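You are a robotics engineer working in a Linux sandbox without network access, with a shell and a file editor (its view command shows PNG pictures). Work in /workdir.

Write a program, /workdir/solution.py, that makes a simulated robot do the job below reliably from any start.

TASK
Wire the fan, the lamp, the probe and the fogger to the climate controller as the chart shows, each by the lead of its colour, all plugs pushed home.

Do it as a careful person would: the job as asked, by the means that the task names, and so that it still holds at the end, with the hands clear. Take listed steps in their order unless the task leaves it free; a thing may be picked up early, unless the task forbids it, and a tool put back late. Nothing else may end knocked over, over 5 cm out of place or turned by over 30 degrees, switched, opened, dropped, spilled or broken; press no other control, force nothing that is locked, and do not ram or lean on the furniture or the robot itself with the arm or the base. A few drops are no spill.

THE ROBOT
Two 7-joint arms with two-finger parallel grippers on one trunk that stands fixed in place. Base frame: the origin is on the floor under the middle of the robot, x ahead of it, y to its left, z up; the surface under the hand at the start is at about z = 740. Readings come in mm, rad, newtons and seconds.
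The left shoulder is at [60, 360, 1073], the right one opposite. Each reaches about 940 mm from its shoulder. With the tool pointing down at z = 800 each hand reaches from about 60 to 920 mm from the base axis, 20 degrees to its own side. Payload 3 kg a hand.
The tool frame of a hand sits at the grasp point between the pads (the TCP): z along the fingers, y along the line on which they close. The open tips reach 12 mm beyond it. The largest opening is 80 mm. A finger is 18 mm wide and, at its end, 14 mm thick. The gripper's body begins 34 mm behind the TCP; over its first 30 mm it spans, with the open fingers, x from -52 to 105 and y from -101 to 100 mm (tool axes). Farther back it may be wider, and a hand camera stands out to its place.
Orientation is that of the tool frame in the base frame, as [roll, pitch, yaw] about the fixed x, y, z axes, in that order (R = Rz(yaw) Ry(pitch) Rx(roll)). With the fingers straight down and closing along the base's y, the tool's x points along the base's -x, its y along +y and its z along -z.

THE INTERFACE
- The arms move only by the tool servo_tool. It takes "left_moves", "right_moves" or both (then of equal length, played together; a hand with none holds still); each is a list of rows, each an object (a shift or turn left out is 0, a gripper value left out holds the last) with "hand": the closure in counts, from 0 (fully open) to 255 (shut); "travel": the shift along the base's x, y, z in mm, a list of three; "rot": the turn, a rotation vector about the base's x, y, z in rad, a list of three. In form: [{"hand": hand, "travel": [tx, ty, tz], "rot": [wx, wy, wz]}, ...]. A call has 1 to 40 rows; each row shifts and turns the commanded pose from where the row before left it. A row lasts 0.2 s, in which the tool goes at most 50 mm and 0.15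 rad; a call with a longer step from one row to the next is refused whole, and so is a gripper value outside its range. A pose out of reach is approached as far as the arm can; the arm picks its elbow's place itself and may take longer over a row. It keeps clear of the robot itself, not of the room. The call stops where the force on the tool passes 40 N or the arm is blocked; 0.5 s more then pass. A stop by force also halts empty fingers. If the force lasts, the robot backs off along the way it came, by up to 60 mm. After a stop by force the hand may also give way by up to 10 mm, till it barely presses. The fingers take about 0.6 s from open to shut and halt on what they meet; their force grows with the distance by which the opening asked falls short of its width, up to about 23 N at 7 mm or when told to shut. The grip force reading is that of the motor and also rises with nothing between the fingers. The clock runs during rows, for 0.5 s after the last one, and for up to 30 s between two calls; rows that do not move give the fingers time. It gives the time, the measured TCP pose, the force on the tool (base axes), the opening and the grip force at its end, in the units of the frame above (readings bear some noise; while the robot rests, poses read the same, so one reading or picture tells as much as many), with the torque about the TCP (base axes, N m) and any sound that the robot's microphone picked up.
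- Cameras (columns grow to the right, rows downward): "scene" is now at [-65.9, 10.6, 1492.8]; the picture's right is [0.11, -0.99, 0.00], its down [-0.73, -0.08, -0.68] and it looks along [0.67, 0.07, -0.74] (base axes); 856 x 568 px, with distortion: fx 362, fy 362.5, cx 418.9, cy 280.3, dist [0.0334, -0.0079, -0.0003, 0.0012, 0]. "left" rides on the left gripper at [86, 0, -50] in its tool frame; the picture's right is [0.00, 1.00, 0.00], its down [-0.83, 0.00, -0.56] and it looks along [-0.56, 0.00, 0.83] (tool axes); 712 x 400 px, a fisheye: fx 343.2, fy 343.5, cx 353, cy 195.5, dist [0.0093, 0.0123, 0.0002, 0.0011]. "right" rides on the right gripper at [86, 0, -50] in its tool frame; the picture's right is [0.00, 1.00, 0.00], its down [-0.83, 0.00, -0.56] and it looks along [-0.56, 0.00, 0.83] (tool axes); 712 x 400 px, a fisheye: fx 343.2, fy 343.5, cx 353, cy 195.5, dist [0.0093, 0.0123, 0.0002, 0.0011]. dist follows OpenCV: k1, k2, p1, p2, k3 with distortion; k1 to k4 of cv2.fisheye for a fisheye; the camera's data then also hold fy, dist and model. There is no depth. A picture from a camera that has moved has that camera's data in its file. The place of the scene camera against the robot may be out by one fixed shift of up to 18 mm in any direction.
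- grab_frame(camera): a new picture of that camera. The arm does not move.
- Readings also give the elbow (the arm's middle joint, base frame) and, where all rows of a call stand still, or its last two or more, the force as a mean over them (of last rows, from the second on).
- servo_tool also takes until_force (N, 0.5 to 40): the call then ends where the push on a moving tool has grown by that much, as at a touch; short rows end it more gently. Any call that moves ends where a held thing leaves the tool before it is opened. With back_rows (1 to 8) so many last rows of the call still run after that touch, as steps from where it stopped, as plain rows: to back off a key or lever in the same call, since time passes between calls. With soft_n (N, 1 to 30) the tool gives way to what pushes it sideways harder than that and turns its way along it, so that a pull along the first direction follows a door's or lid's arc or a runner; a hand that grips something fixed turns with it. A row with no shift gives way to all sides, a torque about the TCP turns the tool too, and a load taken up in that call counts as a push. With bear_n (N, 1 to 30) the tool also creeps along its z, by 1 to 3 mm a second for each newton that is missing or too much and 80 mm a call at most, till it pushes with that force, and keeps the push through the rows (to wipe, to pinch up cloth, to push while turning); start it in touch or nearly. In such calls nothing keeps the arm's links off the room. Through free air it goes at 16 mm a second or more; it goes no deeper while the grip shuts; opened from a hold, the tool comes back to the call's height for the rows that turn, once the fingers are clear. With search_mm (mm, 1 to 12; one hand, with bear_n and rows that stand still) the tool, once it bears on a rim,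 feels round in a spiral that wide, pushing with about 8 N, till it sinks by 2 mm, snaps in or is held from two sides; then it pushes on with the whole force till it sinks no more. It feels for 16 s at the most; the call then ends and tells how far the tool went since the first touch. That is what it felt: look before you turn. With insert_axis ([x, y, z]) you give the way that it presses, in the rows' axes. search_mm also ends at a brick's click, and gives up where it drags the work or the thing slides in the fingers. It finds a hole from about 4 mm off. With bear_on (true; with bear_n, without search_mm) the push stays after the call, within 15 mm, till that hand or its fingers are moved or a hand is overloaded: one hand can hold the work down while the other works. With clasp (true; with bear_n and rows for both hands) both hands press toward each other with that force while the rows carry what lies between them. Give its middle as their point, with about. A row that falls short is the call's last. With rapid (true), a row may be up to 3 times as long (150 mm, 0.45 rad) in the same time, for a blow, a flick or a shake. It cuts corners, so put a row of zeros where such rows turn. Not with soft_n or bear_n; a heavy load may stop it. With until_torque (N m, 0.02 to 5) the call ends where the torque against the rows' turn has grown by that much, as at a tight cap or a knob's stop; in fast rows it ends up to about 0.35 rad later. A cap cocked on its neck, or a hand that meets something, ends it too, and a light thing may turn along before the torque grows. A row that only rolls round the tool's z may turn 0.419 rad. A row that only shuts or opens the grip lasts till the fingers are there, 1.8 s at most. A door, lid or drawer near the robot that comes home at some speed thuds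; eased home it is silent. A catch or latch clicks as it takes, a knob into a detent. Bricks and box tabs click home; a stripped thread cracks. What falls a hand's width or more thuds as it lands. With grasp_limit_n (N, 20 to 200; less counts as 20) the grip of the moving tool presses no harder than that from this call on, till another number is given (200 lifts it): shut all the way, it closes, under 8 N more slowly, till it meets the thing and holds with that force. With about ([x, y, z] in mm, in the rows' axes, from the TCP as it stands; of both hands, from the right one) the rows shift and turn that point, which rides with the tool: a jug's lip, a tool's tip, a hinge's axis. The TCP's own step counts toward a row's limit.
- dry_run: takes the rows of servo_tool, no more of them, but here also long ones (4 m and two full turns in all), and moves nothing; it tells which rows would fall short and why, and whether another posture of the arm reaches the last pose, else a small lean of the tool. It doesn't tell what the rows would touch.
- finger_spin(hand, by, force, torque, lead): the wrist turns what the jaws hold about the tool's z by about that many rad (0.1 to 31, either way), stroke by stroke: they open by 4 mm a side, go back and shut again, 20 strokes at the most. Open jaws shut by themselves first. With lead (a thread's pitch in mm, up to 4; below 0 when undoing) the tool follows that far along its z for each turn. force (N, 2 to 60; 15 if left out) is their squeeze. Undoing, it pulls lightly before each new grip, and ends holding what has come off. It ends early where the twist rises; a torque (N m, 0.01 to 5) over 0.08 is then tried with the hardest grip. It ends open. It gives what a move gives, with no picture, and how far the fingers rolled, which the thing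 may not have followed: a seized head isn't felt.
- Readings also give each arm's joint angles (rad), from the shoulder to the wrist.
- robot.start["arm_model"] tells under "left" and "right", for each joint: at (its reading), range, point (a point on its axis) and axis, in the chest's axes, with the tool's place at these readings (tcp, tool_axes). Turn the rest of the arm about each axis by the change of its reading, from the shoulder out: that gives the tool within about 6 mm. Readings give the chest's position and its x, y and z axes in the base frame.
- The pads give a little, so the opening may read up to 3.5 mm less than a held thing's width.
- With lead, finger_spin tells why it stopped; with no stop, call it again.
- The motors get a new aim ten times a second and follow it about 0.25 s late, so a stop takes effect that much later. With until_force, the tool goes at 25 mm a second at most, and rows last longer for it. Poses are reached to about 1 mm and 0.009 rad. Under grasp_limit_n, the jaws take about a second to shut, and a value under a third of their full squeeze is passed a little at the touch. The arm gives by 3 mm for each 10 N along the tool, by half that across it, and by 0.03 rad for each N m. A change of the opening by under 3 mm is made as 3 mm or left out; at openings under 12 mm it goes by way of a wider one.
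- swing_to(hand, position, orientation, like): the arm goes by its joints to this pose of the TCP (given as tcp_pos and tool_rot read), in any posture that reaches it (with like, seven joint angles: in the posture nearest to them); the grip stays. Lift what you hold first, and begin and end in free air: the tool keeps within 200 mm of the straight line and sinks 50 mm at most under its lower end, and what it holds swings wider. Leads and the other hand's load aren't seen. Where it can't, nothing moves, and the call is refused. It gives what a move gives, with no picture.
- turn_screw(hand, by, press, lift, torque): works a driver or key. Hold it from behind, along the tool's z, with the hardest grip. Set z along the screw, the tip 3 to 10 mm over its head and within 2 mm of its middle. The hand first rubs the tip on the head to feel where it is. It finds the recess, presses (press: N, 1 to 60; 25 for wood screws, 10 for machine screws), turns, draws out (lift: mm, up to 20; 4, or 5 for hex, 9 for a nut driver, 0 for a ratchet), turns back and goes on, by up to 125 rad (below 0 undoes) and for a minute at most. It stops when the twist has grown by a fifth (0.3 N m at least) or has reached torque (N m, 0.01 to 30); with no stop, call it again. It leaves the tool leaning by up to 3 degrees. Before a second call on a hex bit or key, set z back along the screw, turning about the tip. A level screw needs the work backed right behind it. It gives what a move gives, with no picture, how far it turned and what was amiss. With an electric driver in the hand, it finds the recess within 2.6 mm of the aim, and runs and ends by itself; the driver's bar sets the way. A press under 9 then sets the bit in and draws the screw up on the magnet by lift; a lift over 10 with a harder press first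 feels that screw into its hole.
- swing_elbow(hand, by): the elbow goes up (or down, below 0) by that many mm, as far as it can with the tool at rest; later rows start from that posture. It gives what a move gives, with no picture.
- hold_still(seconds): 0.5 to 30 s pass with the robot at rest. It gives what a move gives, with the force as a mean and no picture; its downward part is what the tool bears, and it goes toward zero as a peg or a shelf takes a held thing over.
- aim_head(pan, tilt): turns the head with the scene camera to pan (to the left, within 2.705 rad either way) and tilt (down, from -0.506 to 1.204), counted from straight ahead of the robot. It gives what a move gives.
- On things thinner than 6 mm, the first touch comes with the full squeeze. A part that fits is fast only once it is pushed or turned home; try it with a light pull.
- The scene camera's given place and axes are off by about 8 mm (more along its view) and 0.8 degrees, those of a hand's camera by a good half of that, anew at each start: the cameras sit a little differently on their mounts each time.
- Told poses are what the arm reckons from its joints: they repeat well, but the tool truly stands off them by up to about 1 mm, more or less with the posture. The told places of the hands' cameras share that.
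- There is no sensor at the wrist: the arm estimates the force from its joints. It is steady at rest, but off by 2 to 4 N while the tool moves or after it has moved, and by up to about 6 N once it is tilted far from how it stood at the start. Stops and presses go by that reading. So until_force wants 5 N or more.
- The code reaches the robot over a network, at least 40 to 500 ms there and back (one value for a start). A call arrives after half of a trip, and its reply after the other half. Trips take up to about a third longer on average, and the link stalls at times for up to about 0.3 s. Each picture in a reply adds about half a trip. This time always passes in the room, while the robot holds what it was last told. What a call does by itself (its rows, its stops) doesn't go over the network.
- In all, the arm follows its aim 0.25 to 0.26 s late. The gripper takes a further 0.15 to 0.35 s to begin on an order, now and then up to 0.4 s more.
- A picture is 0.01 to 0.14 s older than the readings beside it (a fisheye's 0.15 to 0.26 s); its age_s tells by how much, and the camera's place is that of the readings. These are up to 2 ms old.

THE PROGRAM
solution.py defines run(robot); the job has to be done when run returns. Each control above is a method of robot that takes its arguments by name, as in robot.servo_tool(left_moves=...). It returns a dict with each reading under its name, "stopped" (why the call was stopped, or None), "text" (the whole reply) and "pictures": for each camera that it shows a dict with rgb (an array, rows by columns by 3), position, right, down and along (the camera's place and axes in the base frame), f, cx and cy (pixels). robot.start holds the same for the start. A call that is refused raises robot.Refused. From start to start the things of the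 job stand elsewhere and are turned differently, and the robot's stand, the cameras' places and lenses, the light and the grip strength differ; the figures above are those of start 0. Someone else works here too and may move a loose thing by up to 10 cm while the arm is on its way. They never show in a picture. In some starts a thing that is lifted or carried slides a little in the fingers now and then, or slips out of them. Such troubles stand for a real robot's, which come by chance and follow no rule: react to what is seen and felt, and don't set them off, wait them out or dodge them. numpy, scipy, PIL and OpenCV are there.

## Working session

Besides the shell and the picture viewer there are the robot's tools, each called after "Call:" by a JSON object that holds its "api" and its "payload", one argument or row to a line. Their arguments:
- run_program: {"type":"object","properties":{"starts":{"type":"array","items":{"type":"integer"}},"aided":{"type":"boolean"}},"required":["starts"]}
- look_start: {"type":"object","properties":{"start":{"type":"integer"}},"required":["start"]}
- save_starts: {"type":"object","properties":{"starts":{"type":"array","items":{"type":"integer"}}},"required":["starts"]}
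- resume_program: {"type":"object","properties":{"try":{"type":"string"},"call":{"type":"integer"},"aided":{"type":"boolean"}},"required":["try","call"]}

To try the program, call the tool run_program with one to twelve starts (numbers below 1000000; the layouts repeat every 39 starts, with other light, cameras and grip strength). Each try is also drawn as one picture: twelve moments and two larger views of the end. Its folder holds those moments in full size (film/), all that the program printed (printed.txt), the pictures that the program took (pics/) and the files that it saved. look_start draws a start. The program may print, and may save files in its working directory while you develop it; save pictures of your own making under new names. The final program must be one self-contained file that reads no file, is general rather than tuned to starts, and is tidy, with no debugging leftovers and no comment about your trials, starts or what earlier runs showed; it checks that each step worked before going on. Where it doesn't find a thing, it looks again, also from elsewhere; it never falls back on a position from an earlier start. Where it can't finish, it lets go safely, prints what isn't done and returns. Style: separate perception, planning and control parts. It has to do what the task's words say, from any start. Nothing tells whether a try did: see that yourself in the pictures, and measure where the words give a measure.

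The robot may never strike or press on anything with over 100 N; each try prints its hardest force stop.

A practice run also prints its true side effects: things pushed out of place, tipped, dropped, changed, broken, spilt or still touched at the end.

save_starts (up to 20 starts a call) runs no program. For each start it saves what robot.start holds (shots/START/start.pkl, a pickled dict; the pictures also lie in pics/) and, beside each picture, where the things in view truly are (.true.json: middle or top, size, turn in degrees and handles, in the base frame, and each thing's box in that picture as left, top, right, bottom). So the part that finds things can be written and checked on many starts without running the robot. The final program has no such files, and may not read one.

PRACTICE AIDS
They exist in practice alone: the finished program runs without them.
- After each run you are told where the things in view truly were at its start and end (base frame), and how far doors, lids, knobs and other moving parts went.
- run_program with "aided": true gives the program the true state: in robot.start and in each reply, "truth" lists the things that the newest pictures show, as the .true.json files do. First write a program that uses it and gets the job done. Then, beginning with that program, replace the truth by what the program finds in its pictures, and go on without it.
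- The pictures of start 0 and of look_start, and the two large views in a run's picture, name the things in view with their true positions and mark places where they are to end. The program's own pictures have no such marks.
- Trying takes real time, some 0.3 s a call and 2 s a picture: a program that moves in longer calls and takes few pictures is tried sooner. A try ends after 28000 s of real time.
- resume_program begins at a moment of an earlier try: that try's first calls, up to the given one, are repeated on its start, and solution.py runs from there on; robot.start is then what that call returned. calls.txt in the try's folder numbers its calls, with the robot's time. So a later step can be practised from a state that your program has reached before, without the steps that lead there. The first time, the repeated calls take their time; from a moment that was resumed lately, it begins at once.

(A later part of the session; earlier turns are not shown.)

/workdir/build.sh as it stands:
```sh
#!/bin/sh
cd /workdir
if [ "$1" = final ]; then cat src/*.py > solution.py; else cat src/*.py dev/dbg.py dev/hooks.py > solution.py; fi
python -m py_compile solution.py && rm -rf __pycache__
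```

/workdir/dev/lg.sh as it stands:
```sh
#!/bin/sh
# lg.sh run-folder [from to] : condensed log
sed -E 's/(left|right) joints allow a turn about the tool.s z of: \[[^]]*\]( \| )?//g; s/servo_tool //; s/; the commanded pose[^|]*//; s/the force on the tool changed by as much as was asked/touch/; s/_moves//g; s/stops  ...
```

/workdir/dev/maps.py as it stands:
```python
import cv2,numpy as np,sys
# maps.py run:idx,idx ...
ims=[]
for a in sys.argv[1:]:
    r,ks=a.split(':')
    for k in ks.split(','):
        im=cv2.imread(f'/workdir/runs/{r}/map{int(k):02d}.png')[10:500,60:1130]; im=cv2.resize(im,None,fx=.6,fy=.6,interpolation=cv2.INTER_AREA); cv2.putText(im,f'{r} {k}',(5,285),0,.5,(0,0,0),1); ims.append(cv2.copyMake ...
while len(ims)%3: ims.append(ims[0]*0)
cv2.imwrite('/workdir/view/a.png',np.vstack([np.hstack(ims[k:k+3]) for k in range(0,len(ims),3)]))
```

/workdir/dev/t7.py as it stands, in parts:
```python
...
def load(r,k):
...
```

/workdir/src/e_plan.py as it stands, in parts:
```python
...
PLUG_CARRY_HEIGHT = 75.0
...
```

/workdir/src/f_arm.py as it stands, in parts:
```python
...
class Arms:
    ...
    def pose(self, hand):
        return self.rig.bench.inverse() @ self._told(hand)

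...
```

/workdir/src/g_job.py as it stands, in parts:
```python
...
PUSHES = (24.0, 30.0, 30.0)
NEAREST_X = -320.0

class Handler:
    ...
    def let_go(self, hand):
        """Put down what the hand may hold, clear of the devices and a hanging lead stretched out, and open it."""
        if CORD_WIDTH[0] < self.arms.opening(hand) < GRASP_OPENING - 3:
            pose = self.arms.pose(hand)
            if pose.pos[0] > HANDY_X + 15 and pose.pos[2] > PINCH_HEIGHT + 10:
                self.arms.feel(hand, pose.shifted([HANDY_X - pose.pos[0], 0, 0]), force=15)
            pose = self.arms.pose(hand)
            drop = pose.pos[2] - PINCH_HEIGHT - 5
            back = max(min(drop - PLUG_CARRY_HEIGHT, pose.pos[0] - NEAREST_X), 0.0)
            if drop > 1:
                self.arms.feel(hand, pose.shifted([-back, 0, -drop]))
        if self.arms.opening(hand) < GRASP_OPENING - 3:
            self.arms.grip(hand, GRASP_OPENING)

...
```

```bash
cd /workdir && grep -E "^## (\[|!!)" runs/032_start86/log.txt | cut -c1-170; n=$(grep -n "0.0 mm apart" runs/032_start86/log.txt | head -1 | cut -d: -f1); sed -n "$((n-11)),$((n+1))p" runs/032_start86/log.txt | sed -E 's/(left|right) joints allow a turn about the tool.s z of: \[[^]]*\]( \| )?//g' | cut -c1-260; python dev/maps.py 032_start86:1,2,7,8,9,10,12,14,17
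```

```text
## [1] call 36 views 4 plan 0.7s park left yellow [-288.7  120.9] -> [-391.  460.] | r02w<y y02w g02w b02w
## !! yellow lead, park: forced
## [2] call 57 views 4 plan 0.2s wire right red [-95.  -40.5] 12 -> -169 | r02w y02w g02w b02w
## [3] call 91 views 4 plan 0.0s wire right red [-107.4   73.3] 42 -> -60 | r11 y02w g02w b02w
## [4] call 125 views 4 plan 0.4s bring right blue [-276.  -350.2] -> [-276.   60.] | r20 y02w g02w b02w
## [5] call 146 views 4 plan 0.2s wire left blue [-93.7 105.6] -11 -> 181 | r20 y02w g02w b02w
## [6] call 180 views 4 plan 0.0s wire left blue [-93.3  13.9] -24 -> 72 | r20 y02w g02w b11
## [7] call 215 views 4 plan 1.3s park left green [-264.7  346. ] -> [-391. -260.] | r20 y02w g02w b20
## !! green lead, park: forced
## [8] call 238 views 4 plan 0.3s bring left yellow [-356.5  462. ] -> [-284.  280.] | r20 y02w g02w b20
## !! yellow lead, bring: it is not held well, with the fingers 0.0 mm apart
## [9] call 256 views 4 plan 0.3s bring left yellow [-355.9  442. ] -> [-288.  280.] | r20 y02w g02w b20
## !! yellow lead, bring: it is not held well, with the fingers 0.0 mm apart
## [10] call 273 views 4 plan 0.2s bring right green [-356.4 -237.7] -> [-284. -280.] | r20 y02w g02w b20
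## !! green lead, bring: it is not held well, with the fingers 0.0 mm apart
## [11] call 291 views 4 plan 0.2s bring right green [-356.8 -257.6] -> [-288. -280.] | r20 y02w g02w b20
## !! green lead, bring: it is not held well, with the fingers 0.0 mm apart
## [12] call 308 views 4 plan 0.5s park left yellow [-356.   474.5] -> [-296.  280.] | r20 y02w g02w b20
## !! yellow lead, park: it is not held well, with the fingers 0.0 mm apart
## [13] call 325 views 4 plan 0.4s park left yellow [-355.8  454.1] -> [-276.  280.] | r20 y02w g02w b20
## !! yellow lead, park: it is not held well, with the fingers 0.0 mm apart
## [14] call 342 views 4 plan 0.0s move left yellow [-190.2  407.8] 8 grip 0 -> [-95.    7.7] 0 | r20 y02w g02w b20
## [15] call 363 views 4 plan 0.0s wire left yellow [-179.1  293.4] 58 -> 292 | r20 y02w g02w b20
## [16] call 398 views 4 plan 0.0s wire left yellow [-94.8  13.4] -40 -> 28 | r20 y11 g02w b20
## [17] call 432 views 4 plan 0.2s bring right green [-356.7 -225.5] -> [-296. -280.] | r20 y20 g02w b20
## !! green lead, bring: it is not held well, with the fingers 0.0 mm apart
## [18] call 449 views 4 plan 0.2s bring right green [-356.9 -245.4] -> [-276. -280.] | r20 y20 g02w b20
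## !! green lead, bring: it is not held well, with the fingers 0.0 mm apart
## [19] call 466 views 4 plan 0.5s park right green [-356.9 -237.5] -> [-284. -280.] | r20 y20 g02w b20
## !! green lead, park: it is not held well, with the fingers 0.0 mm apart
## [20] call 484 views 4 plan 0.5s park right green [-357.2 -255.5] -> [-288. -280.] | r20 y20 g02w b20
## !! green lead, park: it is not held well, with the fingers 0.0 mm apart
## [21] call 501 views 4 plan 0.1s move right green [-195.5 -205. ] -9 grip 0 -> [-95.  -96.3] 0 | r20 y20 g02w b20
## [22] call 522 views 4 plan 0.0s wire right green [-94.9 -96.1] 5 -> -16 | r20 y20 g02w b20
## [23] call 556 views 4 plan 0.0s move right green [-189.1 -289.6] -70 grip 0 -> [ -95.  -279.1] 0 | r20 y20 g11 b20
## [24] call 577 views 4 plan 0.0s wire right green [ -97.7 -286.8] -50 -> -279 | r20 y20 g11 b20
## [25] call 670 views 12 plan 0.0s none | r20 y20 g20 b20
## !! All four leads are wired.
238 grab right
## [8] call 238 views 4 plan 0.3s bring left yellow [-356.5  462. ] -> [-284.  280.] | r20 y02w g02w b20
## over -0.9 -1.1 -0.2 0.0
239 434.7 servo_tool {'left_moves': 16} ([377.4, 495.8, 990.4], [1.2, 0.0, -0.1], 24.4) El[ -59 435 1368]J[ 12 -36 -37 160 -26 54 -93]  
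240 436.6 swing_to {'hand': 'left'} ([377.7, 496.2, 989.8], [0.7, 0.6, 1.8], 24.4) El[ -21 332 1388]J[ -21 -30  -2 161  -1  49 -112]  
241 438.5 servo_tool {'left_moves': 6} ([377.5, 495.3, 823.1], [-0.3, -0.8, 1.0], 24.4) El[ 145 395 1386]J[ -19  2  -4 166  1  13 -114]  
242 440.1 hold_still {'seconds': 1.0}  
243 grab left
244 441.8 servo_tool {'left_moves': 4} ([378.3, 495.9, 770.8], [0.0, -0.1, 0.2], 24.4) El[ 208 419 1358]J[ -21  15  -1 163  4  3 -116]  
245 444.1 servo_tool {'left_moves': 8, 'until_force': 8.0} ([378.5, 496.1, 753.3], [0.5, -0.2, 2.7], 24.4) El[ 227 428 1345]J[ -22  19  0 162  4  -1 -116]  
246 445.4 servo_tool {'left_moves': 1} ([378.5, 496.1, 753.4], [0.5, -0.3, 2.7], 0.0) El[ 227 428 1345]J[ -22  19  0 162  4  -1 -116]  
## !! yellow lead, bring: it is not held well, with the fingers 0.0 mm apart
247 446.6 servo_tool {'left_moves': 1} ([378.5, 496.1, 753.4], [0.5, -0.2, 2.7], 24.0) El[ 227 428 1345]J[ -22  19  0 162  4  -1 -116]  
```

View /workdir/view/a.png

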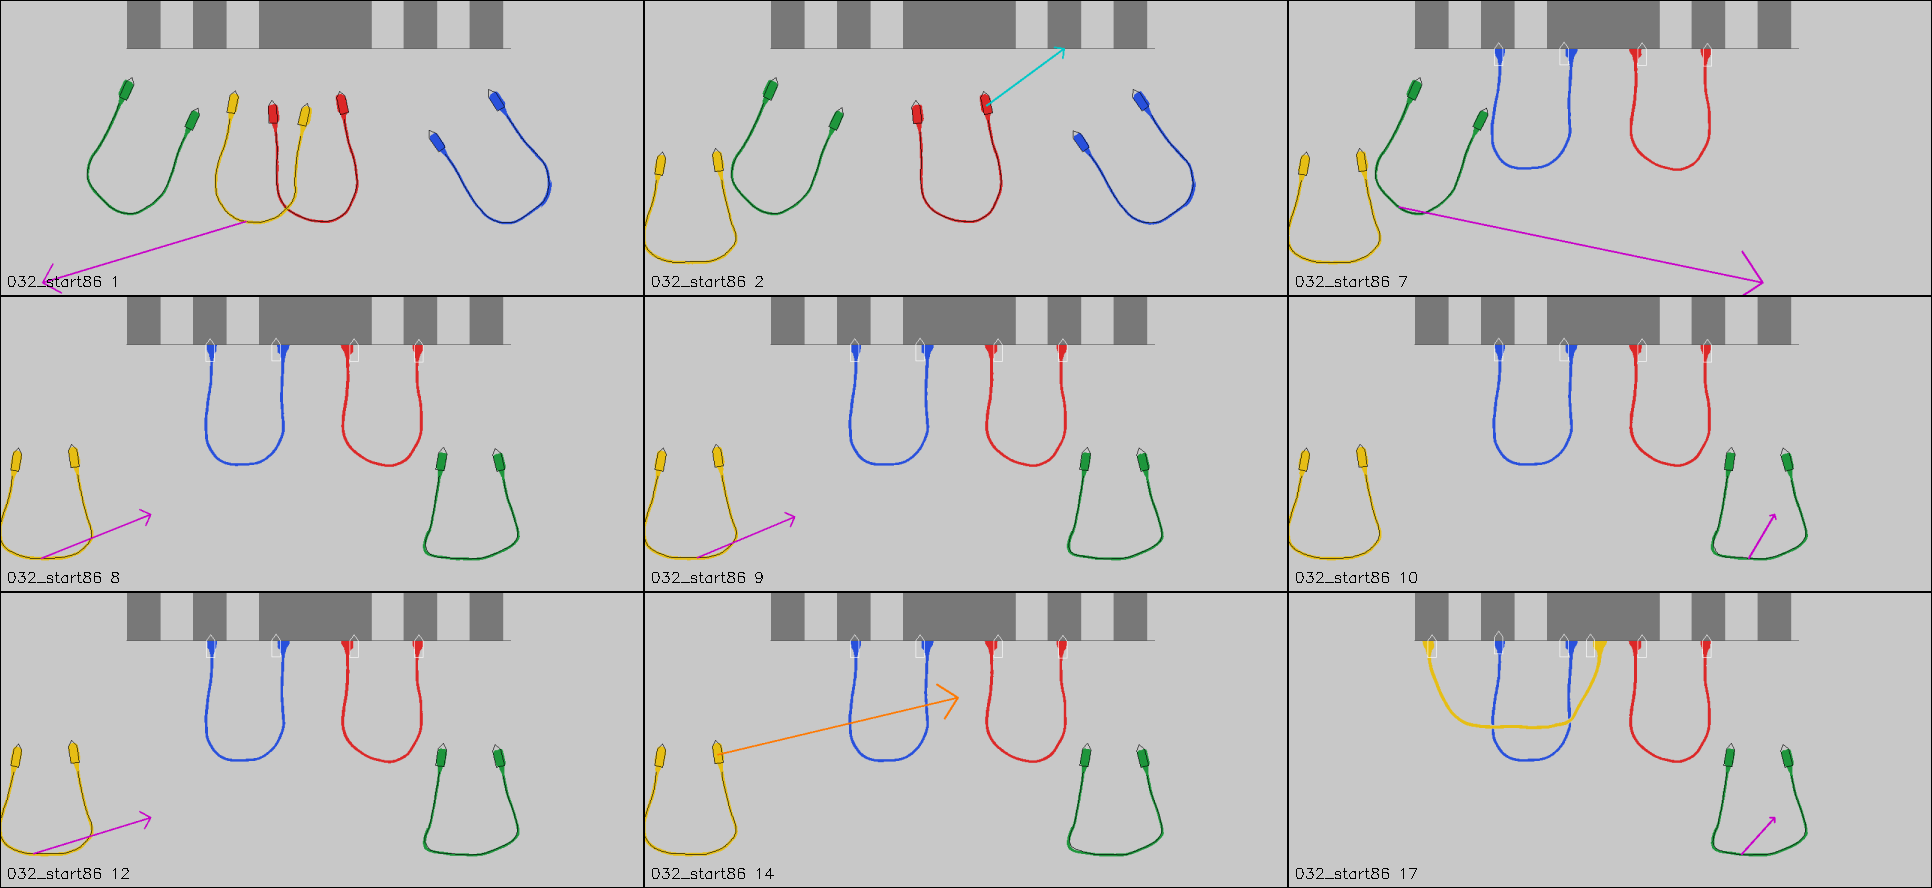

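```bash
cd /workdir && ls runs/032_start86/pics | sed -n '1,400p' | grep png | awk -F_ '{printf "%s ", $0}' | cut -c1-1500; echo; W=220 dev/lg.sh 032_start86 37 50 | grep -v grab; python - <<'EOF'
import json,glob,numpy as np
for f in sorted(glob.glob('/workdir/runs/032_start86/pics/*_left.json')):
    d=json.load(open(f)); p=np.array(d['position'])
    if p[0]<420 and p[2]<920: print(f,p.round())
EOF
```

```text
000_left.png 000_right.png 000_scene.png 003_left.png 004_right.png 008_left.png 009_right.png 013_left.png 014_right.png 017_left.png 018_right.png 023_left.png 024_right.png 027_left.png 029_right.png 033_left.png 034_right.png 038_left.png 039_right.png 042_left.png 043_right.png 049_left.png 066_left.png 067_right.png 071_left.png 072_right.png 077_right.png 084_right.png 088_right.png 102_right.png 106_left.png 107_right.png 111_left.png 112_right.png 117_right.png 124_right.png 127_right.png 141_right.png 146_left.png 147_right.png 150_left.png 151_right.png 156_right.png 170_left.png 171_right.png 174_left.png 175_right.png 180_left.png 186_left.png 190_left.png 203_left.png 207_left.png 208_right.png 211_left.png 212_right.png 217_left.png 223_left.png 227_left.png 240_left.png 245_left.png 246_right.png 249_left.png 250_right.png 256_left.png 271_left.png 272_right.png 275_left.png 276_right.png 281_left.png 290_left.png 291_right.png 294_left.png 295_right.png 300_left.png 308_left.png 309_right.png 313_left.png 314_right.png 318_right.png 328_left.png 329_right.png 332_left.png 333_right.png 337_right.png 346_left.png 347_right.png 350_left.png 351_right.png 355_left.png 364_left.png 365_right.png 368_left.png 369_right.png 373_left.png 382_left.png 383_right.png 386_left.png 387_right.png 391_left.png 404_left.png 405_right.png 408_left.png 409_right.png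 413_left.png 419_left.png 423_left.png 435_left.png 440_left.png 441_right.png 444_left.png 445_right.png 450_l

37 53.4 {'left': 17} ([445.7, 154.4, 990.0], [0.1, 0.4, -0.3], 23.9) El[ 86 380 1398]J[ 52 -13 -24 145 -7 48 -66]  
38 55.4 {'left': 6} ([446.0, 156.3, 823.0], [0.5, -0.8, -0.2], 23.9) El[ 171 262 1364]J[ 54 13 -23 149 15 19 -83]  
39 57.1 hold_still {'seconds': 1.0}  
41 58.8 {'left': 4} ([445.1, 153.8, 770.6], [2.3, -0.4, 0.2], 23.9) El[ 207 231 1335]J[ 47 22 -14 146 25 13 -90]  
42 61.1 {'left': 8, 'until_force': 8.0} ([445.2, 155.5, 753.2], [0.4, -1.1, 1.3], 23.9) El[ 221 225 1323]J[ 44 25 -11 145 27 11 -92]  
43 62.4 {'left': 1} ([445.2, 155.6, 753.2], [0.4, -1.1, 1.3], 2.6) El[ 221 225 1323]J[ 44 25 -11 145 27 11 -92]  
44 70.6 {'left': 38} ([543.8, 495.1, 990.4], [1.1, -0.2, -1.3], 2.5) El[ 128 388 1391]J[ 28  -2 -44 133  -3  48 -103]  
45 73.3 hold_still {'seconds': 2.0}  
## !! yellow lead, park: forced
46 81.9 {'left': 40, 'until_force': 8.0} ([468.0, 495.1, 849.5], [0.8, -0.4, 2.4], 2.5) El[ 183 356 1375]J[ 30  9 -46 150  16  24 -119]  
47 88.0 {'left': 27, 'until_force': 8.0} ([417.0, 494.7, 755.3], [0.9, 0.0, 1.3], 2.5) El[ 257 357 1333]J[  8  23 -18 152  49  9 -147]  
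48 89.2 {'left': 1} ([417.0, 494.8, 755.4], [1.1, 0.0, 1.2], 24.5) El[ 257 357 1333]J[  8  23 -18 152  49  9 -147]  
49 94.4 {'left': 22} ([584.8, 234.7, 1040.4], [0.6, 0.8, -0.3], 24.5) El[ 184 319 1373]J[ 30  9 -19 110  6 76  9]  
50 97.2 {'left': 10, 'right': 10} ([584.6, 234.2, 1040.4], [-0.6, -1.3, -1.2], 79.9) ([584.8, -164.6, 1039.5], [-0.8, -1.2, -0.2], 80.0) El[ 183 319 1373]J[ 30  9 -19 110  6 76  9] Er[ 204 -329 1364]J[ 3 12 18 105  1 77 
/workdir/runs/032_start86/pics/281_left.json [377. 582. 874.]
/workdir/runs/032_start86/pics/300_left.json [376. 562. 873.]
/workdir/runs/032_start86/pics/355_left.json [382. 594. 873.]
/workdir/runs/032_start86/pics/373_left.json [378. 574. 874.]
/workdir/runs/032_start86/pics/391_left.json [419. 423. 868.]
```

```bash
cd /workdir && python - <<'EOF'
import cv2,numpy as np
P='/workdir/runs/032_start86/pics/'
im=np.vstack([np.hstack([cv2.imread(P+n+'.png') for n in r]) for r in (('281_left','318_right'),('275_left','391_left'))])
cv2.imwrite('/workdir/view/a.png',im)
EOF
```

```text
(no output)
```

View /workdir/view/a.png

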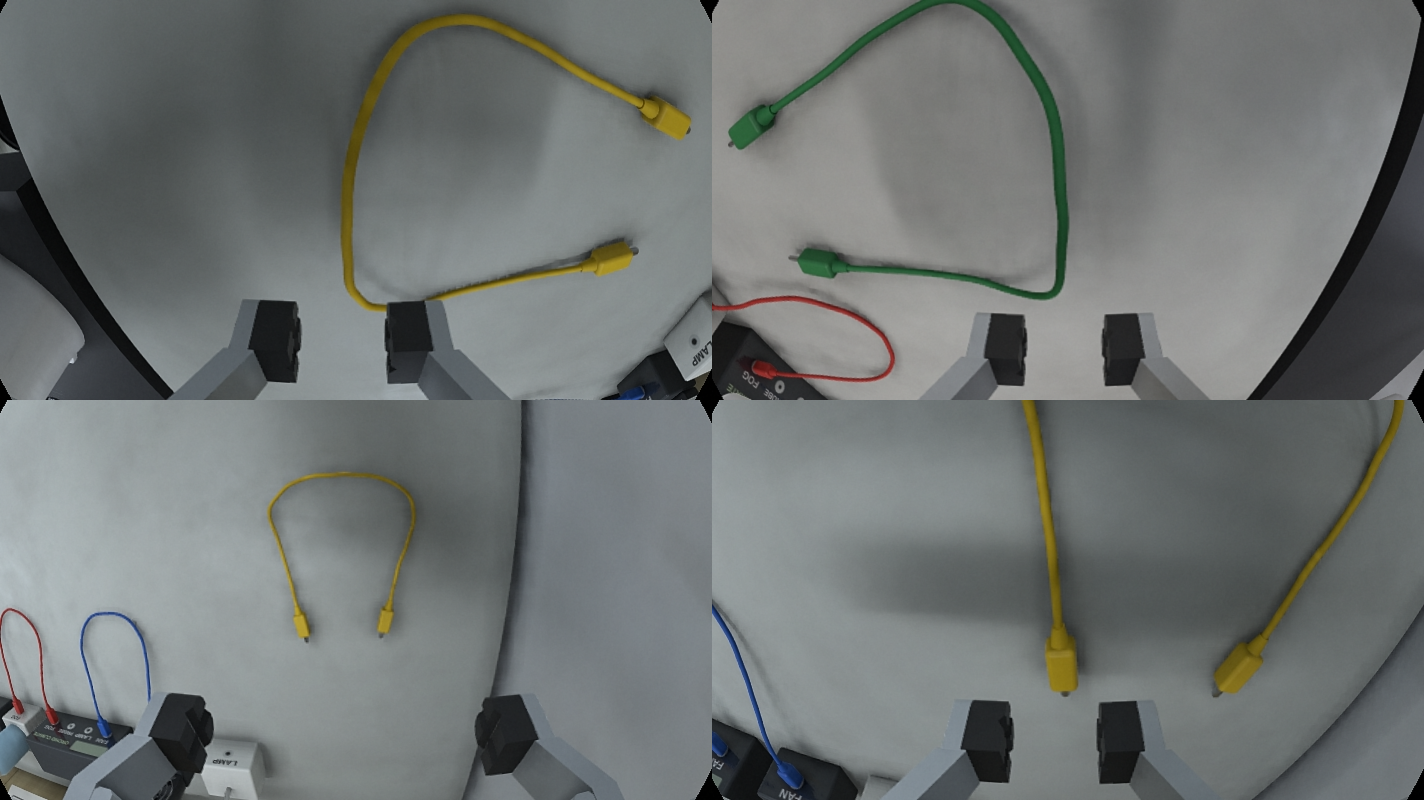

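```bash
cd /workdir && python - <<'EOF'
def sub(path, old, new):
    s=open(path).read(); assert s.count(old)==1,(path,old,s.count(old)); open(path,'w').write(s.replace(old,new))
g='src/g_job.py'
sub(g,'back = max(min(drop - PLUG_CARRY_HEIGHT, pose.pos[0] - NEAREST_X), 0.0)','back = max(min(drop - 45, pose.pos[0] - NEAREST_X), 0.0)')
sub(g,'NEAREST_X = -320.0','NEAREST_X = -390.0')
EOF
./build.sh
```

```text
(no output)
```

Call:
{"api": "run_program", "payload": {
  "starts": [89,90,91,92,93,94,95,96,97,98,99,100],
  "aided": true
}}

```text
start 89: the program ran to its end; ended at 826 s after 495 calls; force stops 0; side effects: none; picture: runs/033_start89/film.png
truly, at the start (base frame, mm): blue lead middle [604.0, -275.0, 743.0]; blue plug middle [682.0, -168.0, 747.0], turned -63.0 degrees; blue plug middle [736.0, -275.0, 747.0], turned -63.0 degrees; yellow lead middle [630.0, 150.0, 743.0]; yellow plug middle [761.0, 162.0, 747.0], turned -112.0 degrees; yellow plug middle [717.0, 50.0, 747.0], turned -112.0 degrees; green lead middle [513.0, 260.0, 743.0]; green plug middle [647.0, 267.0, 747.0], turned -113.0 degrees; green plug middle [599.0, 157.0, 747.0], turned -113.0 degrees; red lead middle [629.0, -105.0, 743.0]; red plug middle [731.0, -25.0, 747.0], turned -76.0 degrees; red plug middle [759.0, -141.0, 747.0], turned -76.0 degrees
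truly, at the end (base frame, mm): blue lead middle [654.0, 163.0, 754.0]; blue plug middle [771.0, 215.0, 772.0], turned -90.0 degrees; blue plug middle [771.0, 106.0, 772.0], turned -90.0 degrees; yellow lead middle [669.0, 194.0, 754.0]; yellow plug middle [771.0, 325.0, 772.0], turned -90.0 degrees; yellow plug middle [771.0, 62.0, 772.0], turned -90.0 degrees; green lead middle [668.0, -114.0, 757.0]; green plug middle [773.0, 18.0, 772.0], turned -90.0 degrees; green plug middle [773.0, -245.0, 772.0], turned -90.0 degrees; red lead middle [654.0, -77.0, 753.0]; red plug middle [771.0, -26.0, 772.0], turned -90.0 degrees; red plug middle [771.0, -135.0, 772.0], turned -90.0 degrees
All four leads are wired.
pB wR wR pG bY wY wY pB bG wG wG bB wB wB n+ | elbow 428 swings 2 [] holds [-0.5, 0.3, 0.0, -0.3, -0.2, 0.1, 0.1, -0.4]

start 90: the program ran to its end; ended at 1078 s after 513 calls; force stops 1, the hardest at 40 N; side effects: none; picture: runs/033_start90/film.png
truly, at the start (base frame, mm): blue lead middle [526.0, -148.0, 743.0]; blue plug middle [608.0, -44.0, 747.0], turned -64.0 degrees; blue plug middle [658.0, -152.0, 747.0], turned -65.0 degrees; yellow lead middle [504.0, 102.0, 744.0]; yellow plug middle [618.0, 165.0, 747.0], turned -86.0 degrees; yellow plug middle [626.0, 45.0, 747.0], turned -89.0 degrees; green lead middle [546.0, 304.0, 743.0]; green plug middle [641.0, 398.0, 747.0], turned -72.0 degrees; green plug middle [678.0, 284.0, 747.0], turned -72.0 degrees; red lead middle [573.0, 3.0, 743.0]; red plug middle [660.0, 99.0, 747.0], turned -71.0 degrees; red plug middle [706.0, -12.0, 747.0], turned -69.0 degrees
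truly, at the end (base frame, mm): blue lead middle [604.0, 157.0, 753.0]; blue plug middle [721.0, 215.0, 772.0], turned -90.0 degrees; blue plug middle [721.0, 106.0, 772.0], turned -90.0 degrees; yellow lead middle [618.0, 194.0, 757.0]; yellow plug middle [721.0, 325.0, 771.0], turned -90.0 degrees; yellow plug middle [721.0, 62.0, 772.0], turned -90.0 degrees; green lead middle [618.0, -115.0, 757.0]; green plug middle [723.0, 18.0, 772.0], turned -90.0 degrees; green plug middle [723.0, -245.0, 772.0], turned -90.0 degrees; red lead middle [605.0, -83.0, 753.0]; red plug middle [721.0, -26.0, 772.0], turned -90.0 degrees; red plug middle [721.0, -135.0, 772.0], turned -90.0 degrees
All four leads are wired.
pY pB bR wR wR bG bG wG wG bB wB wB bY wY wY n+ | elbow 441 swings 2 [] holds [-0.4, -0.5, 0.0, 0.3, 0.4, 0.4, -0.4, 0.6]

start 91: the program ran to its end; ended at 743 s after 448 calls; force stops 0; side effects: none; picture: runs/033_start91/film.png
truly, at the start (base frame, mm): blue lead middle [535.0, -52.0, 744.0]; blue plug middle [649.0, 15.0, 747.0], turned -86.0 degrees; blue plug middle [657.0, -105.0, 747.0], turned -87.0 degrees; yellow lead middle [564.0, 156.0, 743.0]; yellow plug middle [680.0, 218.0, 747.0], turned -89.0 degrees; yellow plug middle [683.0, 98.0, 747.0], turned -89.0 degrees; green lead middle [648.0, 380.0, 743.0]; green plug middle [765.0, 446.0, 747.0], turned -87.0 degrees; green plug middle [771.0, 326.0, 747.0], turned -87.0 degrees; red lead middle [591.0, -116.0, 743.0]; red plug middle [694.0, -34.0, 747.0], turned -79.0 degrees; red plug middle [718.0, -151.0, 747.0], turned -79.0 degrees
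truly, at the end (base frame, mm): blue lead middle [604.0, 214.0, 755.0]; blue plug middle [721.0, 265.0, 772.0], turned -90.0 degrees; blue plug middle [721.0, 156.0, 772.0], turned -90.0 degrees; yellow lead middle [619.0, 244.0, 753.0]; yellow plug middle [721.0, 375.0, 772.0], turned -90.0 degrees; yellow plug middle [721.0, 112.0, 772.0], turned -90.0 degrees; green lead middle [618.0, -64.0, 758.0]; green plug middle [723.0, 68.0, 772.0], turned -90.0 degrees; green plug middle [723.0, -195.0, 772.0], turned -90.0 degrees; red lead middle [604.0, -28.0, 753.0]; red plug middle [721.0, 24.0, 772.0], turned -90.0 degrees; red plug middle [721.0, -85.0, 772.0], turned -91.0 degrees
All four leads are wired.
pG wY wY bB wB wB bR wR wR bG wG wG n+ | elbow 424 swings 1 [] holds [-0.2, -0.2, 0.0, 0.1, -0.7, 0.3, 0.7, 0.6]

start 92: the program ran to its end; ended at 897 s after 512 calls; force stops 0; side effects: none; picture: runs/033_start92/film.png
truly, at the start (base frame, mm): blue lead middle [477.0, -145.0, 743.0]; blue plug middle [567.0, -48.0, 747.0], turned -70.0 degrees; blue plug middle [609.0, -161.0, 747.0], turned -70.0 degrees; yellow lead middle [568.0, 73.0, 743.0]; yellow plug middle [643.0, 182.0, 747.0], turned -61.0 degrees; yellow plug middle [698.0, 77.0, 747.0], turned -62.0 degrees; green lead middle [555.0, 362.0, 743.0]; green plug middle [689.0, 347.0, 747.0], turned -123.0 degrees; green plug middle [623.0, 246.0, 747.0], turned -123.0 degrees; red lead middle [580.0, -19.0, 745.0]; red plug middle [704.0, 27.0, 747.0], turned -94.0 degrees; red plug middle [689.0, -92.0, 747.0], turned -96.0 degrees
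truly, at the end (base frame, mm): blue lead middle [604.0, 164.0, 755.0]; blue plug middle [721.0, 215.0, 772.0], turned -90.0 degrees; blue plug middle [721.0, 106.0, 772.0], turned -90.0 degrees; yellow lead middle [619.0, 194.0, 754.0]; yellow plug middle [721.0, 325.0, 772.0], turned -90.0 degrees; yellow plug middle [721.0, 62.0, 772.0], turned -90.0 degrees; green lead middle [618.0, -114.0, 757.0]; green plug middle [723.0, 18.0, 771.0], turned -90.0 degrees; green plug middle [723.0, -245.0, 772.0], turned -90.0 degrees; red lead middle [604.0, -80.0, 753.0]; red plug middle [721.0, -26.0, 772.0], turned -90.0 degrees; red plug middle [721.0, -135.0, 772.0], turned -90.0 degrees
All four leads are wired.
pB bR wR wR pG bY wY wY pB bG wG wG bB wB wB n+ | elbow 445 swings 2 [] holds [0.0, 0.3, -0.7, 0.4, 0.3, 0.5, -0.1, 0.2]

start 93: the program ran to its end; ended at 933 s after 513 calls; force stops 0; side effects: none; picture: runs/033_start93/film.png
truly, at the start (base frame, mm): blue lead middle [469.0, -227.0, 743.0]; blue plug middle [588.0, -169.0, 747.0], turned -91.0 degrees; blue plug middle [585.0, -289.0, 747.0], turned -91.0 degrees; yellow lead middle [524.0, 30.0, 743.0]; yellow plug middle [642.0, 89.0, 747.0], turned -91.0 degrees; yellow plug middle [641.0, -32.0, 747.0], turned -92.0 degrees; green lead middle [554.0, 338.0, 743.0]; green plug middle [687.0, 351.0, 747.0], turned -111.0 degrees; green plug middle [644.0, 239.0, 747.0], turned -111.0 degrees; red lead middle [476.0, 3.0, 744.0]; red plug middle [598.0, 48.0, 747.0], turned -97.0 degrees; red plug middle [588.0, -73.0, 747.0], turned -95.0 degrees
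truly, at the end (base frame, mm): blue lead middle [604.0, 163.0, 755.0]; blue plug middle [721.0, 215.0, 772.0], turned -90.0 degrees; blue plug middle [721.0, 106.0, 772.0], turned -90.0 degrees; yellow lead middle [619.0, 193.0, 753.0]; yellow plug middle [721.0, 325.0, 772.0], turned -90.0 degrees; yellow plug middle [721.0, 62.0, 772.0], turned -90.0 degrees; green lead middle [618.0, -114.0, 757.0]; green plug middle [723.0, 18.0, 772.0], turned -90.0 degrees; green plug middle [723.0, -245.0, 772.0], turned -90.0 degrees; red lead middle [604.0, -79.0, 753.0]; red plug middle [721.0, -26.0, 772.0], turned -90.0 degrees; red plug middle [720.0, -135.0, 772.0], turned -92.0 degrees
All four leads are wired.
pB pR pY bR wR wR bG wY wY bG wG wG bB wB wB n+ | elbow 436 swings 2 [] holds [0.4, -0.0, 0.3, -1.1, 0.3, 0.3, -0.1, 0.0]

start 94: the program ran to its end; ended at 818 s after 499 calls; force stops 0; side effects: none; picture: runs/033_start94/film.png
truly, at the start (base frame, mm): blue lead middle [465.0, -15.0, 743.0]; blue plug middle [595.0, 10.0, 747.0], turned -106.0 degrees; blue plug middle [561.0, -106.0, 747.0], turned -106.0 degrees; yellow lead middle [569.0, 250.0, 743.0]; yellow plug middle [701.0, 242.0, 747.0], turned -121.0 degrees; yellow plug middle [640.0, 138.0, 747.0], turned -121.0 degrees; green lead middle [551.0, 397.0, 743.0]; green plug middle [670.0, 458.0, 747.0], turned -89.0 degrees; green plug middle [672.0, 338.0, 747.0], turned -89.0 degrees; red lead middle [564.0, 9.0, 744.0]; red plug middle [669.0, 92.0, 747.0], turned -79.0 degrees; red plug middle [691.0, -26.0, 747.0], turned -79.0 degrees
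truly, at the end (base frame, mm): blue lead middle [604.0, 214.0, 755.0]; blue plug middle [721.0, 265.0, 772.0], turned -90.0 degrees; blue plug middle [721.0, 156.0, 772.0], turned -90.0 degrees; yellow lead middle [618.0, 242.0, 753.0]; yellow plug middle [720.0, 374.0, 771.0], turned -88.0 degrees; yellow plug middle [721.0, 112.0, 772.0], turned -90.0 degrees; green lead middle [618.0, -64.0, 757.0]; green plug middle [723.0, 68.0, 772.0], turned -90.0 degrees; green plug middle [723.0, -195.0, 772.0], turned -91.0 degrees; red lead middle [604.0, -26.0, 753.0]; red plug middle [721.0, 24.0, 772.0], turned -90.0 degrees; red plug middle [721.0, -85.0, 772.0], turned -90.0 degrees
All four leads are wired.
pY pG pR wY wY bB wB wB bR wR wR bG wG wG n+ | elbow 421 swings 1 [] holds [0.3, 0.8, 0.2, 0.1, 0.0, -0.4, 0.4, -1.0]

start 95: the program ran to its end; ended at 879 s after 508 calls; force stops 0; side effects: none; picture: runs/033_start95/film.png
truly, at the start (base frame, mm): blue lead middle [540.0, -236.0, 743.0]; blue plug middle [666.0, -197.0, 747.0], turned -100.0 degrees; blue plug middle [646.0, -315.0, 747.0], turned -100.0 degrees; yellow lead middle [480.0, 86.0, 744.0]; yellow plug middle [586.0, 165.0, 747.0], turned -81.0 degrees; yellow plug middle [605.0, 46.0, 747.0], turned -81.0 degrees; green lead middle [558.0, 204.0, 743.0]; green plug middle [677.0, 268.0, 747.0], turned -88.0 degrees; green plug middle [680.0, 148.0, 747.0], turned -88.0 degrees; red lead middle [587.0, -103.0, 743.0]; red plug middle [705.0, -44.0, 747.0], turned -90.0 degrees; red plug middle [704.0, -164.0, 747.0], turned -90.0 degrees
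truly, at the end (base frame, mm): blue lead middle [604.0, 164.0, 755.0]; blue plug middle [721.0, 215.0, 772.0], turned -90.0 degrees; blue plug middle [721.0, 106.0, 772.0], turned -90.0 degrees; yellow lead middle [619.0, 194.0, 754.0]; yellow plug middle [721.0, 325.0, 772.0], turned -90.0 degrees; yellow plug middle [721.0, 62.0, 772.0], turned -90.0 degrees; green lead middle [618.0, -114.0, 757.0]; green plug middle [723.0, 18.0, 772.0], turned -90.0 degrees; green plug middle [723.0, -245.0, 772.0], turned -90.0 degrees; red lead middle [604.0, -81.0, 753.0]; red plug middle [721.0, -26.0, 772.0], turned -90.0 degrees; red plug middle [721.0, -135.0, 772.0], turned -91.0 degrees
All four leads are wired.
bR wR wR pY pG bY wY wY pB bG wG wG bB wB wB n+ | elbow 421 swings 2 [] holds [-0.3, -0.8, 0.3, -0.1, -0.0, 0.0, 0.2, -0.3]

start 96: the program ran to its end; ended at 934 s after 492 calls; force stops 0; side effects: none; picture: runs/033_start96/film.png
truly, at the start (base frame, mm): blue lead middle [622.0, -171.0, 744.0]; blue plug middle [753.0, -164.0, 747.0], turned -114.0 degrees; blue plug middle [706.0, -275.0, 747.0], turned -114.0 degrees; yellow lead middle [618.0, 88.0, 743.0]; yellow plug middle [720.0, 171.0, 747.0], turned -79.0 degrees; yellow plug middle [746.0, 54.0, 747.0], turned -78.0 degrees; green lead middle [535.0, 175.0, 744.0]; green plug middle [650.0, 245.0, 747.0], turned -86.0 degrees; green plug middle [659.0, 124.0, 747.0], turned -83.0 degrees; red lead middle [607.0, -111.0, 743.0]; red plug middle [690.0, -4.0, 747.0], turned -63.0 degrees; red plug middle [733.0, -110.0, 747.0], turned -57.0 degrees
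truly, at the end (base frame, mm): blue lead middle [654.0, 164.0, 754.0]; blue plug middle [771.0, 215.0, 772.0], turned -90.0 degrees; blue plug middle [771.0, 106.0, 772.0], turned -90.0 degrees; yellow lead middle [669.0, 193.0, 754.0]; yellow plug middle [771.0, 325.0, 772.0], turned -90.0 degrees; yellow plug middle [771.0, 62.0, 772.0], turned -90.0 degrees; green lead middle [668.0, -114.0, 757.0]; green plug middle [773.0, 18.0, 772.0], turned -90.0 degrees; green plug middle [773.0, -245.0, 772.0], turned -90.0 degrees; red lead middle [654.0, -82.0, 752.0]; red plug middle [771.0, -26.0, 772.0], turned -90.0 degrees; red plug middle [770.0, -135.0, 771.0], turned -90.0 degrees
All four leads are wired.
pG wY wY pR pB bR wR wR bG wG wG bB wB wB n+ | elbow 409 swings 1 [] holds [0.1, -0.1, 0.0, -0.0, 0.1, 0.1, 0.1, -0.3]

start 97: the program ran to its end; ended at 1122 s after 530 calls; force stops 0; side effects: none; picture: runs/033_start97/film.png
truly, at the start (base frame, mm): blue lead middle [513.0, -253.0, 743.0]; blue plug middle [626.0, -184.0, 747.0], turned -86.0 degrees; blue plug middle [635.0, -304.0, 747.0], turned -86.0 degrees; yellow lead middle [581.0, -2.0, 743.0]; yellow plug middle [697.0, 63.0, 747.0], turned -88.0 degrees; yellow plug middle [701.0, -57.0, 747.0], turned -88.0 degrees; green lead middle [517.0, 294.0, 743.0]; green plug middle [644.0, 338.0, 747.0], turned -98.0 degrees; green plug middle [627.0, 219.0, 747.0], turned -98.0 degrees; red lead middle [502.0, -79.0, 744.0]; red plug middle [596.0, 14.0, 747.0], turned -73.0 degrees; red plug middle [632.0, -102.0, 747.0], turned -72.0 degrees
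truly, at the end (base frame, mm): blue lead middle [604.0, 163.0, 754.0]; blue plug middle [721.0, 215.0, 772.0], turned -90.0 degrees; blue plug middle [721.0, 106.0, 772.0], turned -91.0 degrees; yellow lead middle [619.0, 193.0, 753.0]; yellow plug middle [721.0, 325.0, 771.0], turned -90.0 degrees; yellow plug middle [721.0, 62.0, 772.0], turned -90.0 degrees; green lead middle [618.0, -115.0, 757.0]; green plug middle [723.0, 18.0, 772.0], turned -90.0 degrees; green plug middle [723.0, -245.0, 772.0], turned -90.0 degrees; red lead middle [604.0, -82.0, 753.0]; red plug middle [721.0, -26.0, 772.0], turned -90.0 degrees; red plug middle [721.0, -135.0, 772.0], turned -90.0 degrees
All four leads are wired.
pG pR bY wY wY bR wR wR pB bG bG wG wG bB wB wB n+ | elbow 436 swings 1 [] holds [-0.2, -0.1, 0.1, 0.0, -0.1, -0.2, 0.2, 0.1]

start 98: the program ran to its end; ended at 901 s after 519 calls; force stops 0; side effects: none; picture: runs/033_start98/film.png
truly, at the start (base frame, mm): blue lead middle [502.0, -131.0, 743.0]; blue plug middle [590.0, -32.0, 747.0], turned -68.0 degrees; blue plug middle [634.0, -143.0, 747.0], turned -68.0 degrees; yellow lead middle [564.0, 98.0, 743.0]; yellow plug middle [692.0, 133.0, 747.0], turned -102.0 degrees; yellow plug middle [667.0, 15.0, 747.0], turned -102.0 degrees; green lead middle [476.0, 265.0, 743.0]; green plug middle [607.0, 296.0, 747.0], turned -103.0 degrees; green plug middle [579.0, 179.0, 747.0], turned -103.0 degrees; red lead middle [581.0, 42.0, 744.0]; red plug middle [696.0, 89.0, 747.0], turned -88.0 degrees; red plug middle [701.0, -30.0, 747.0], turned -88.0 degrees
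truly, at the end (base frame, mm): blue lead middle [604.0, 213.0, 754.0]; blue plug middle [721.0, 265.0, 772.0], turned -90.0 degrees; blue plug middle [721.0, 156.0, 772.0], turned -90.0 degrees; yellow lead middle [619.0, 243.0, 754.0]; yellow plug middle [721.0, 375.0, 772.0], turned -90.0 degrees; yellow plug middle [721.0, 112.0, 772.0], turned -90.0 degrees; green lead middle [618.0, -64.0, 757.0]; green plug middle [723.0, 68.0, 772.0], turned -90.0 degrees; green plug middle [723.0, -195.0, 772.0], turned -90.0 degrees; red lead middle [605.0, -14.0, 753.0]; red plug middle [721.0, 24.0, 772.0], turned -90.0 degrees; red plug middle [721.0, -86.0, 772.0], turned -88.0 degrees
All four leads are wired.
pB pR pY bR wR wR pG wG wG bY wY wY bB wB wB n+ | elbow 487 swings 5 [] holds [0.5, 0.2, 0.4, 0.2, 0.0, -0.1, -0.3, 0.1]

start 99: the program ran to its end; ended at 692 s after 424 calls; force stops 0; side effects: none; picture: runs/033_start99/film.png
truly, at the start (base frame, mm): blue lead middle [538.0, -314.0, 743.0]; blue plug middle [611.0, -204.0, 747.0], turned -60.0 degrees; blue plug middle [670.0, -308.0, 747.0], turned -60.0 degrees; yellow lead middle [567.0, 164.0, 743.0]; yellow plug middle [698.0, 182.0, 747.0], turned -109.0 degrees; yellow plug middle [659.0, 69.0, 747.0], turned -109.0 degrees; green lead middle [454.0, 274.0, 743.0]; green plug middle [572.0, 337.0, 747.0], turned -89.0 degrees; green plug middle [575.0, 217.0, 747.0], turned -90.0 degrees; red lead middle [587.0, -53.0, 743.0]; red plug middle [711.0, -9.0, 747.0], turned -97.0 degrees; red plug middle [696.0, -128.0, 747.0], turned -97.0 degrees
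truly, at the end (base frame, mm): blue lead middle [604.0, 163.0, 755.0]; blue plug middle [721.0, 215.0, 772.0], turned -90.0 degrees; blue plug middle [721.0, 106.0, 772.0], turned -90.0 degrees; yellow lead middle [619.0, 193.0, 754.0]; yellow plug middle [721.0, 325.0, 772.0], turned -90.0 degrees; yellow plug middle [721.0, 62.0, 772.0], turned -90.0 degrees; green lead middle [618.0, -112.0, 757.0]; green plug middle [723.0, 18.0, 772.0], turned -90.0 degrees; green plug middle [723.0, -245.0, 772.0], turned -90.0 degrees; red lead middle [606.0, -91.0, 753.0]; red plug middle [721.0, -26.0, 772.0], turned -90.0 degrees; red plug middle [721.0, -135.0, 772.0], turned -90.0 degrees
All four leads are wired.
wR wR pG wY wY pB wG wG bB wB wB n+ | elbow 490 swings 2 [] holds [-0.2, 0.0, 0.0, 0.4, 0.3, 0.1, 0.1, 0.2]

start 100: the program ran to its end; ended at 755 s after 446 calls; force stops 0; side effects: none; picture: runs/033_start100/film.png
truly, at the start (base frame, mm): blue lead middle [641.0, -102.0, 745.0]; blue plug middle [779.0, -81.0, 747.0], turned -116.0 degrees; blue plug middle [726.0, -189.0, 747.0], turned -116.0 degrees; yellow lead middle [487.0, 44.0, 744.0]; yellow plug middle [617.0, 67.0, 747.0], turned -107.0 degrees; yellow plug middle [583.0, -48.0, 747.0], turned -107.0 degrees; green lead middle [460.0, 215.0, 743.0]; green plug middle [590.0, 249.0, 747.0], turned -102.0 degrees; green plug middle [565.0, 132.0, 747.0], turned -102.0 degrees; red lead middle [506.0, -12.0, 743.0]; red plug middle [633.0, 24.0, 747.0], turned -101.0 degrees; red plug middle [610.0, -94.0, 747.0], turned -101.0 degrees
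truly, at the end (base frame, mm): blue lead middle [606.0, 142.0, 755.0]; blue plug middle [721.0, 215.0, 772.0], turned -89.0 degrees; blue plug middle [721.0, 106.0, 772.0], turned -90.0 degrees; yellow lead middle [619.0, 194.0, 753.0]; yellow plug middle [721.0, 325.0, 772.0], turned -90.0 degrees; yellow plug middle [720.0, 62.0, 771.0], turned -90.0 degrees; green lead middle [618.0, -113.0, 757.0]; green plug middle [723.0, 18.0, 772.0], turned -90.0 degrees; green plug middle [723.0, -245.0, 772.0], turned -90.0 degrees; red lead middle [605.0, -82.0, 753.0]; red plug middle [721.0, -26.0, 772.0], turned -90.0 degrees; red plug middle [721.0, -135.0, 772.0], turned -90.0 degrees
All four leads are wired.
pG bY wY wY bB wR wR wG wG bB wB wB n+ | elbow 437 swings 4 [] holds [1.1, 0.4, -0.1, -0.0, -0.0, 0.1, 0.2, 0.4]
```

```bash
cd /workdir && n=$(grep -n "STOP" runs/033_start90/log.txt | grep -v "as much as was asked" | head -1 | cut -d: -f1); sed -n "$((n-10)),$((n+8))p" runs/033_start90/log.txt | sed -E 's/(left|right) joints allow a turn about the tool.s z of: \[[^]]*\]( \| )?//g; s/E[lr]\[[^]]*\]J\[[^]]*\]//g' | cut -c1-240; for r in 033_start93:red 033_start94:yellow 033_start96:red 033_start100:yellow 027_start61:red; do echo $r; grep -E "^## seat ${r#*:}" runs/${r%:*}/log.txt; done
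```

```text
35 grab left
36 grab right
## [1] call 36 views 4 plan 0.7s park left yellow [-300.6   57.3] -> [-276.  460.] | r02w<b<y y02w g02w b02w
## over
37 64.4 servo_tool {'left_moves': 14} ([434.3, 95.1, 989.4], [-1.1, -0.4, 0.3], 24.2)   
38 66.6 servo_tool {'left_moves': 6} ([434.5, 96.0, 822.6], [-1.9, -1.6, -0.4], 24.2)   
39 68.5 hold_still {'seconds': 1.0}  
40 grab left
41 70.9 servo_tool {'left_moves': 4} ([434.4, 95.7, 771.2], [-1.1, -1.5, -0.4], 24.2)   
42 73.5 servo_tool {'left_moves': 8, 'until_force': 8.0} ([434.2, 95.6, 753.2], [0.0, -3.0, -1.7], 24.2)   
43 74.9 servo_tool {'left_moves': 1} ([433.9, 96.2, 752.3], [-0.3, 0.2, -1.1], 3.8)  STOP stopped in row 1 (left hand): the force on the tool passed its limit at 40 N (the readings are from after the stop); the commanded pose is now the mea
44 76.2 servo_tool {'left_moves': 1} ([433.8, 96.2, 752.3], [-0.4, 0.1, -1.2], 2.6)   stops so far: 1, the hardest at 40 N
45 85.1 servo_tool {'left_moves': 40} ([659.7, 499.0, 989.5], [-1.8, -0.7, -1.5], 2.6)   stops so far: 1, the hardest at 40 N
46 88.1 hold_still {'seconds': 2.0}  stops so far: 1, the hardest at 40 N
47 93.4 servo_tool {'left_moves': 22} ([458.0, 499.1, 773.0], [0.4, -1.6, -1.4], 2.6)   stops so far: 1, the hardest at 40 N
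48 95.3 servo_tool {'left_moves': 5, 'until_force': 8.0} ([458.4, 498.7, 754.4], [-1.0, 0.1, -0.3], 2.6)   stops so far: 1, the hardest at 40 N
49 96.9 servo_tool {'left_moves': 1} ([458.4, 498.6, 754.5], [-1.0, 0.1, -0.3], 24.6)   stops so far: 1, the hardest at 40 N
50 102.4 servo_tool {'left_moves': 22} ([584.1, 238.3, 1040.3], [-2.1, -0.6, -2.1], 24.6)   stops so far: 1, the hardest at 40 N
51 105.5 servo_tool {'left_moves': 11, 'right_moves': 11} ([584.9, 238.9, 1040.3], [-1.3, -1.5, -2.5], 79.9) ([585.2, -161.7, 1039.3], [0.9, -1.0, 0.9], 80.0)    stops so far: 1, the hardest at 40 N
033_start93:red
## seat red -71 [-1.4  0.1 -0.1] true [-0.5 -0.2 -0.1 -0.2]
## seat red -181 [-0.6  1.  -0.2] true [-0.2 -1.3 -0.1  1.8]
## seat red -71 [-1.  -0.1 -0.1] true [-0.5 -0.2 -0.1 -0.2]
## seat red -71 [-1.  -0.1 -0.1] true [-0.5 -0.2 -0.1 -0.2]
## seat red -181 [-0.6  1.  -0.2] true [-0.2 -0.3 -0.1  1.8]
## seat red -181 [-0.6  1.  -0.2] true [-0.2 -0.3 -0.1  1.8]
033_start94:yellow
## seat yellow 20 [-0.5 -0.4 -0.3] true [-0.5  0.9 -0.1  0.1]
## seat yellow 282 [-0.8 -0.7 -0.8] true [ 0.1  1.3  0.6 -1.9]
## seat yellow 20 [-0.2 -0.3 -0.4] true [-0.5  0.9 -0.1  0.1]
## seat yellow 20 [-0.2 -0.3 -0.4] true [-0.5  0.9 -0.1  0.1]
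## seat yellow 282 [ 0.  -0.6 -1.5] true [ 0.1  1.3  0.6 -1.9]
## seat yellow 282 [ 0.  -0.6 -1.5] true [ 0.1  1.3  0.6 -1.9]
033_start96:red
## seat red -171 [-0.1  0.  -1. ] true [-0.7  0.5  0.4 -0.2]
## seat red -62 [-1.4  0.4 -0.1] true [-0.9  0.  -0.4 -0.2]
## seat red -171 [-0.  -0.3 -1. ] true [-0.7  0.5  0.4 -0.2]
## seat red -171 [-0.  -0.3 -1. ] true [-0.7  0.5  0.4 -0.2]
## seat red -62 [-1.4  0.1 -0. ] true [-0.9  0.  -0.4 -0.2]
## seat red -62 [-1.4  0.1 -0. ] true [-0.9  0.  -0.4 -0.2]
033_start100:yellow
## seat yellow 282 [-0.1 -0.2 -0.4] true [-0.8 -1.1  0.1  0. ]
## seat yellow 19 [-1.9 -0.2 -0.2] true [-0.5 -0.8  1.6  0. ]
## seat yellow 282 [ 1.  -0.  -0.5] true [-0.8 -1.1  0.1  0. ]
## seat yellow 282 [ 1.  -0.  -0.5] true [-0.8 -1.1  0.1  0. ]
## seat yellow 19 [-1.5 -0.2 -0.2] true [ 0.5 -0.8  1.6  0. ]
## seat yellow 19 [-1.5 -0.2 -0.2] true [ 0.5 -0.8  1.6  0. ]
027_start61:red
## seat red -177 [-1.2  1.2 -0.2] true [ 0.7 -1.4  0.9  3.1]
## seat red -68 [-0.6  0.  -0.1] true [ 0.  -0.3 -0.1  0.1]
## seat red -177 [-0.9  0.7 -0.1] true [ 0.7 -1.4  0.9  3.1]
## seat red -177 [-0.9  0.7 -0.1] true [ 0.7 -1.4  0.9  3.1]
## seat red -68 [-0.4 -0.1 -0.1] true [ 0.  -0.3 -0.1  0.1]
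## seat red -68 [-0.4 -0.1 -0.1] true [ 0.  -0.3 -0.1  0.1]
```

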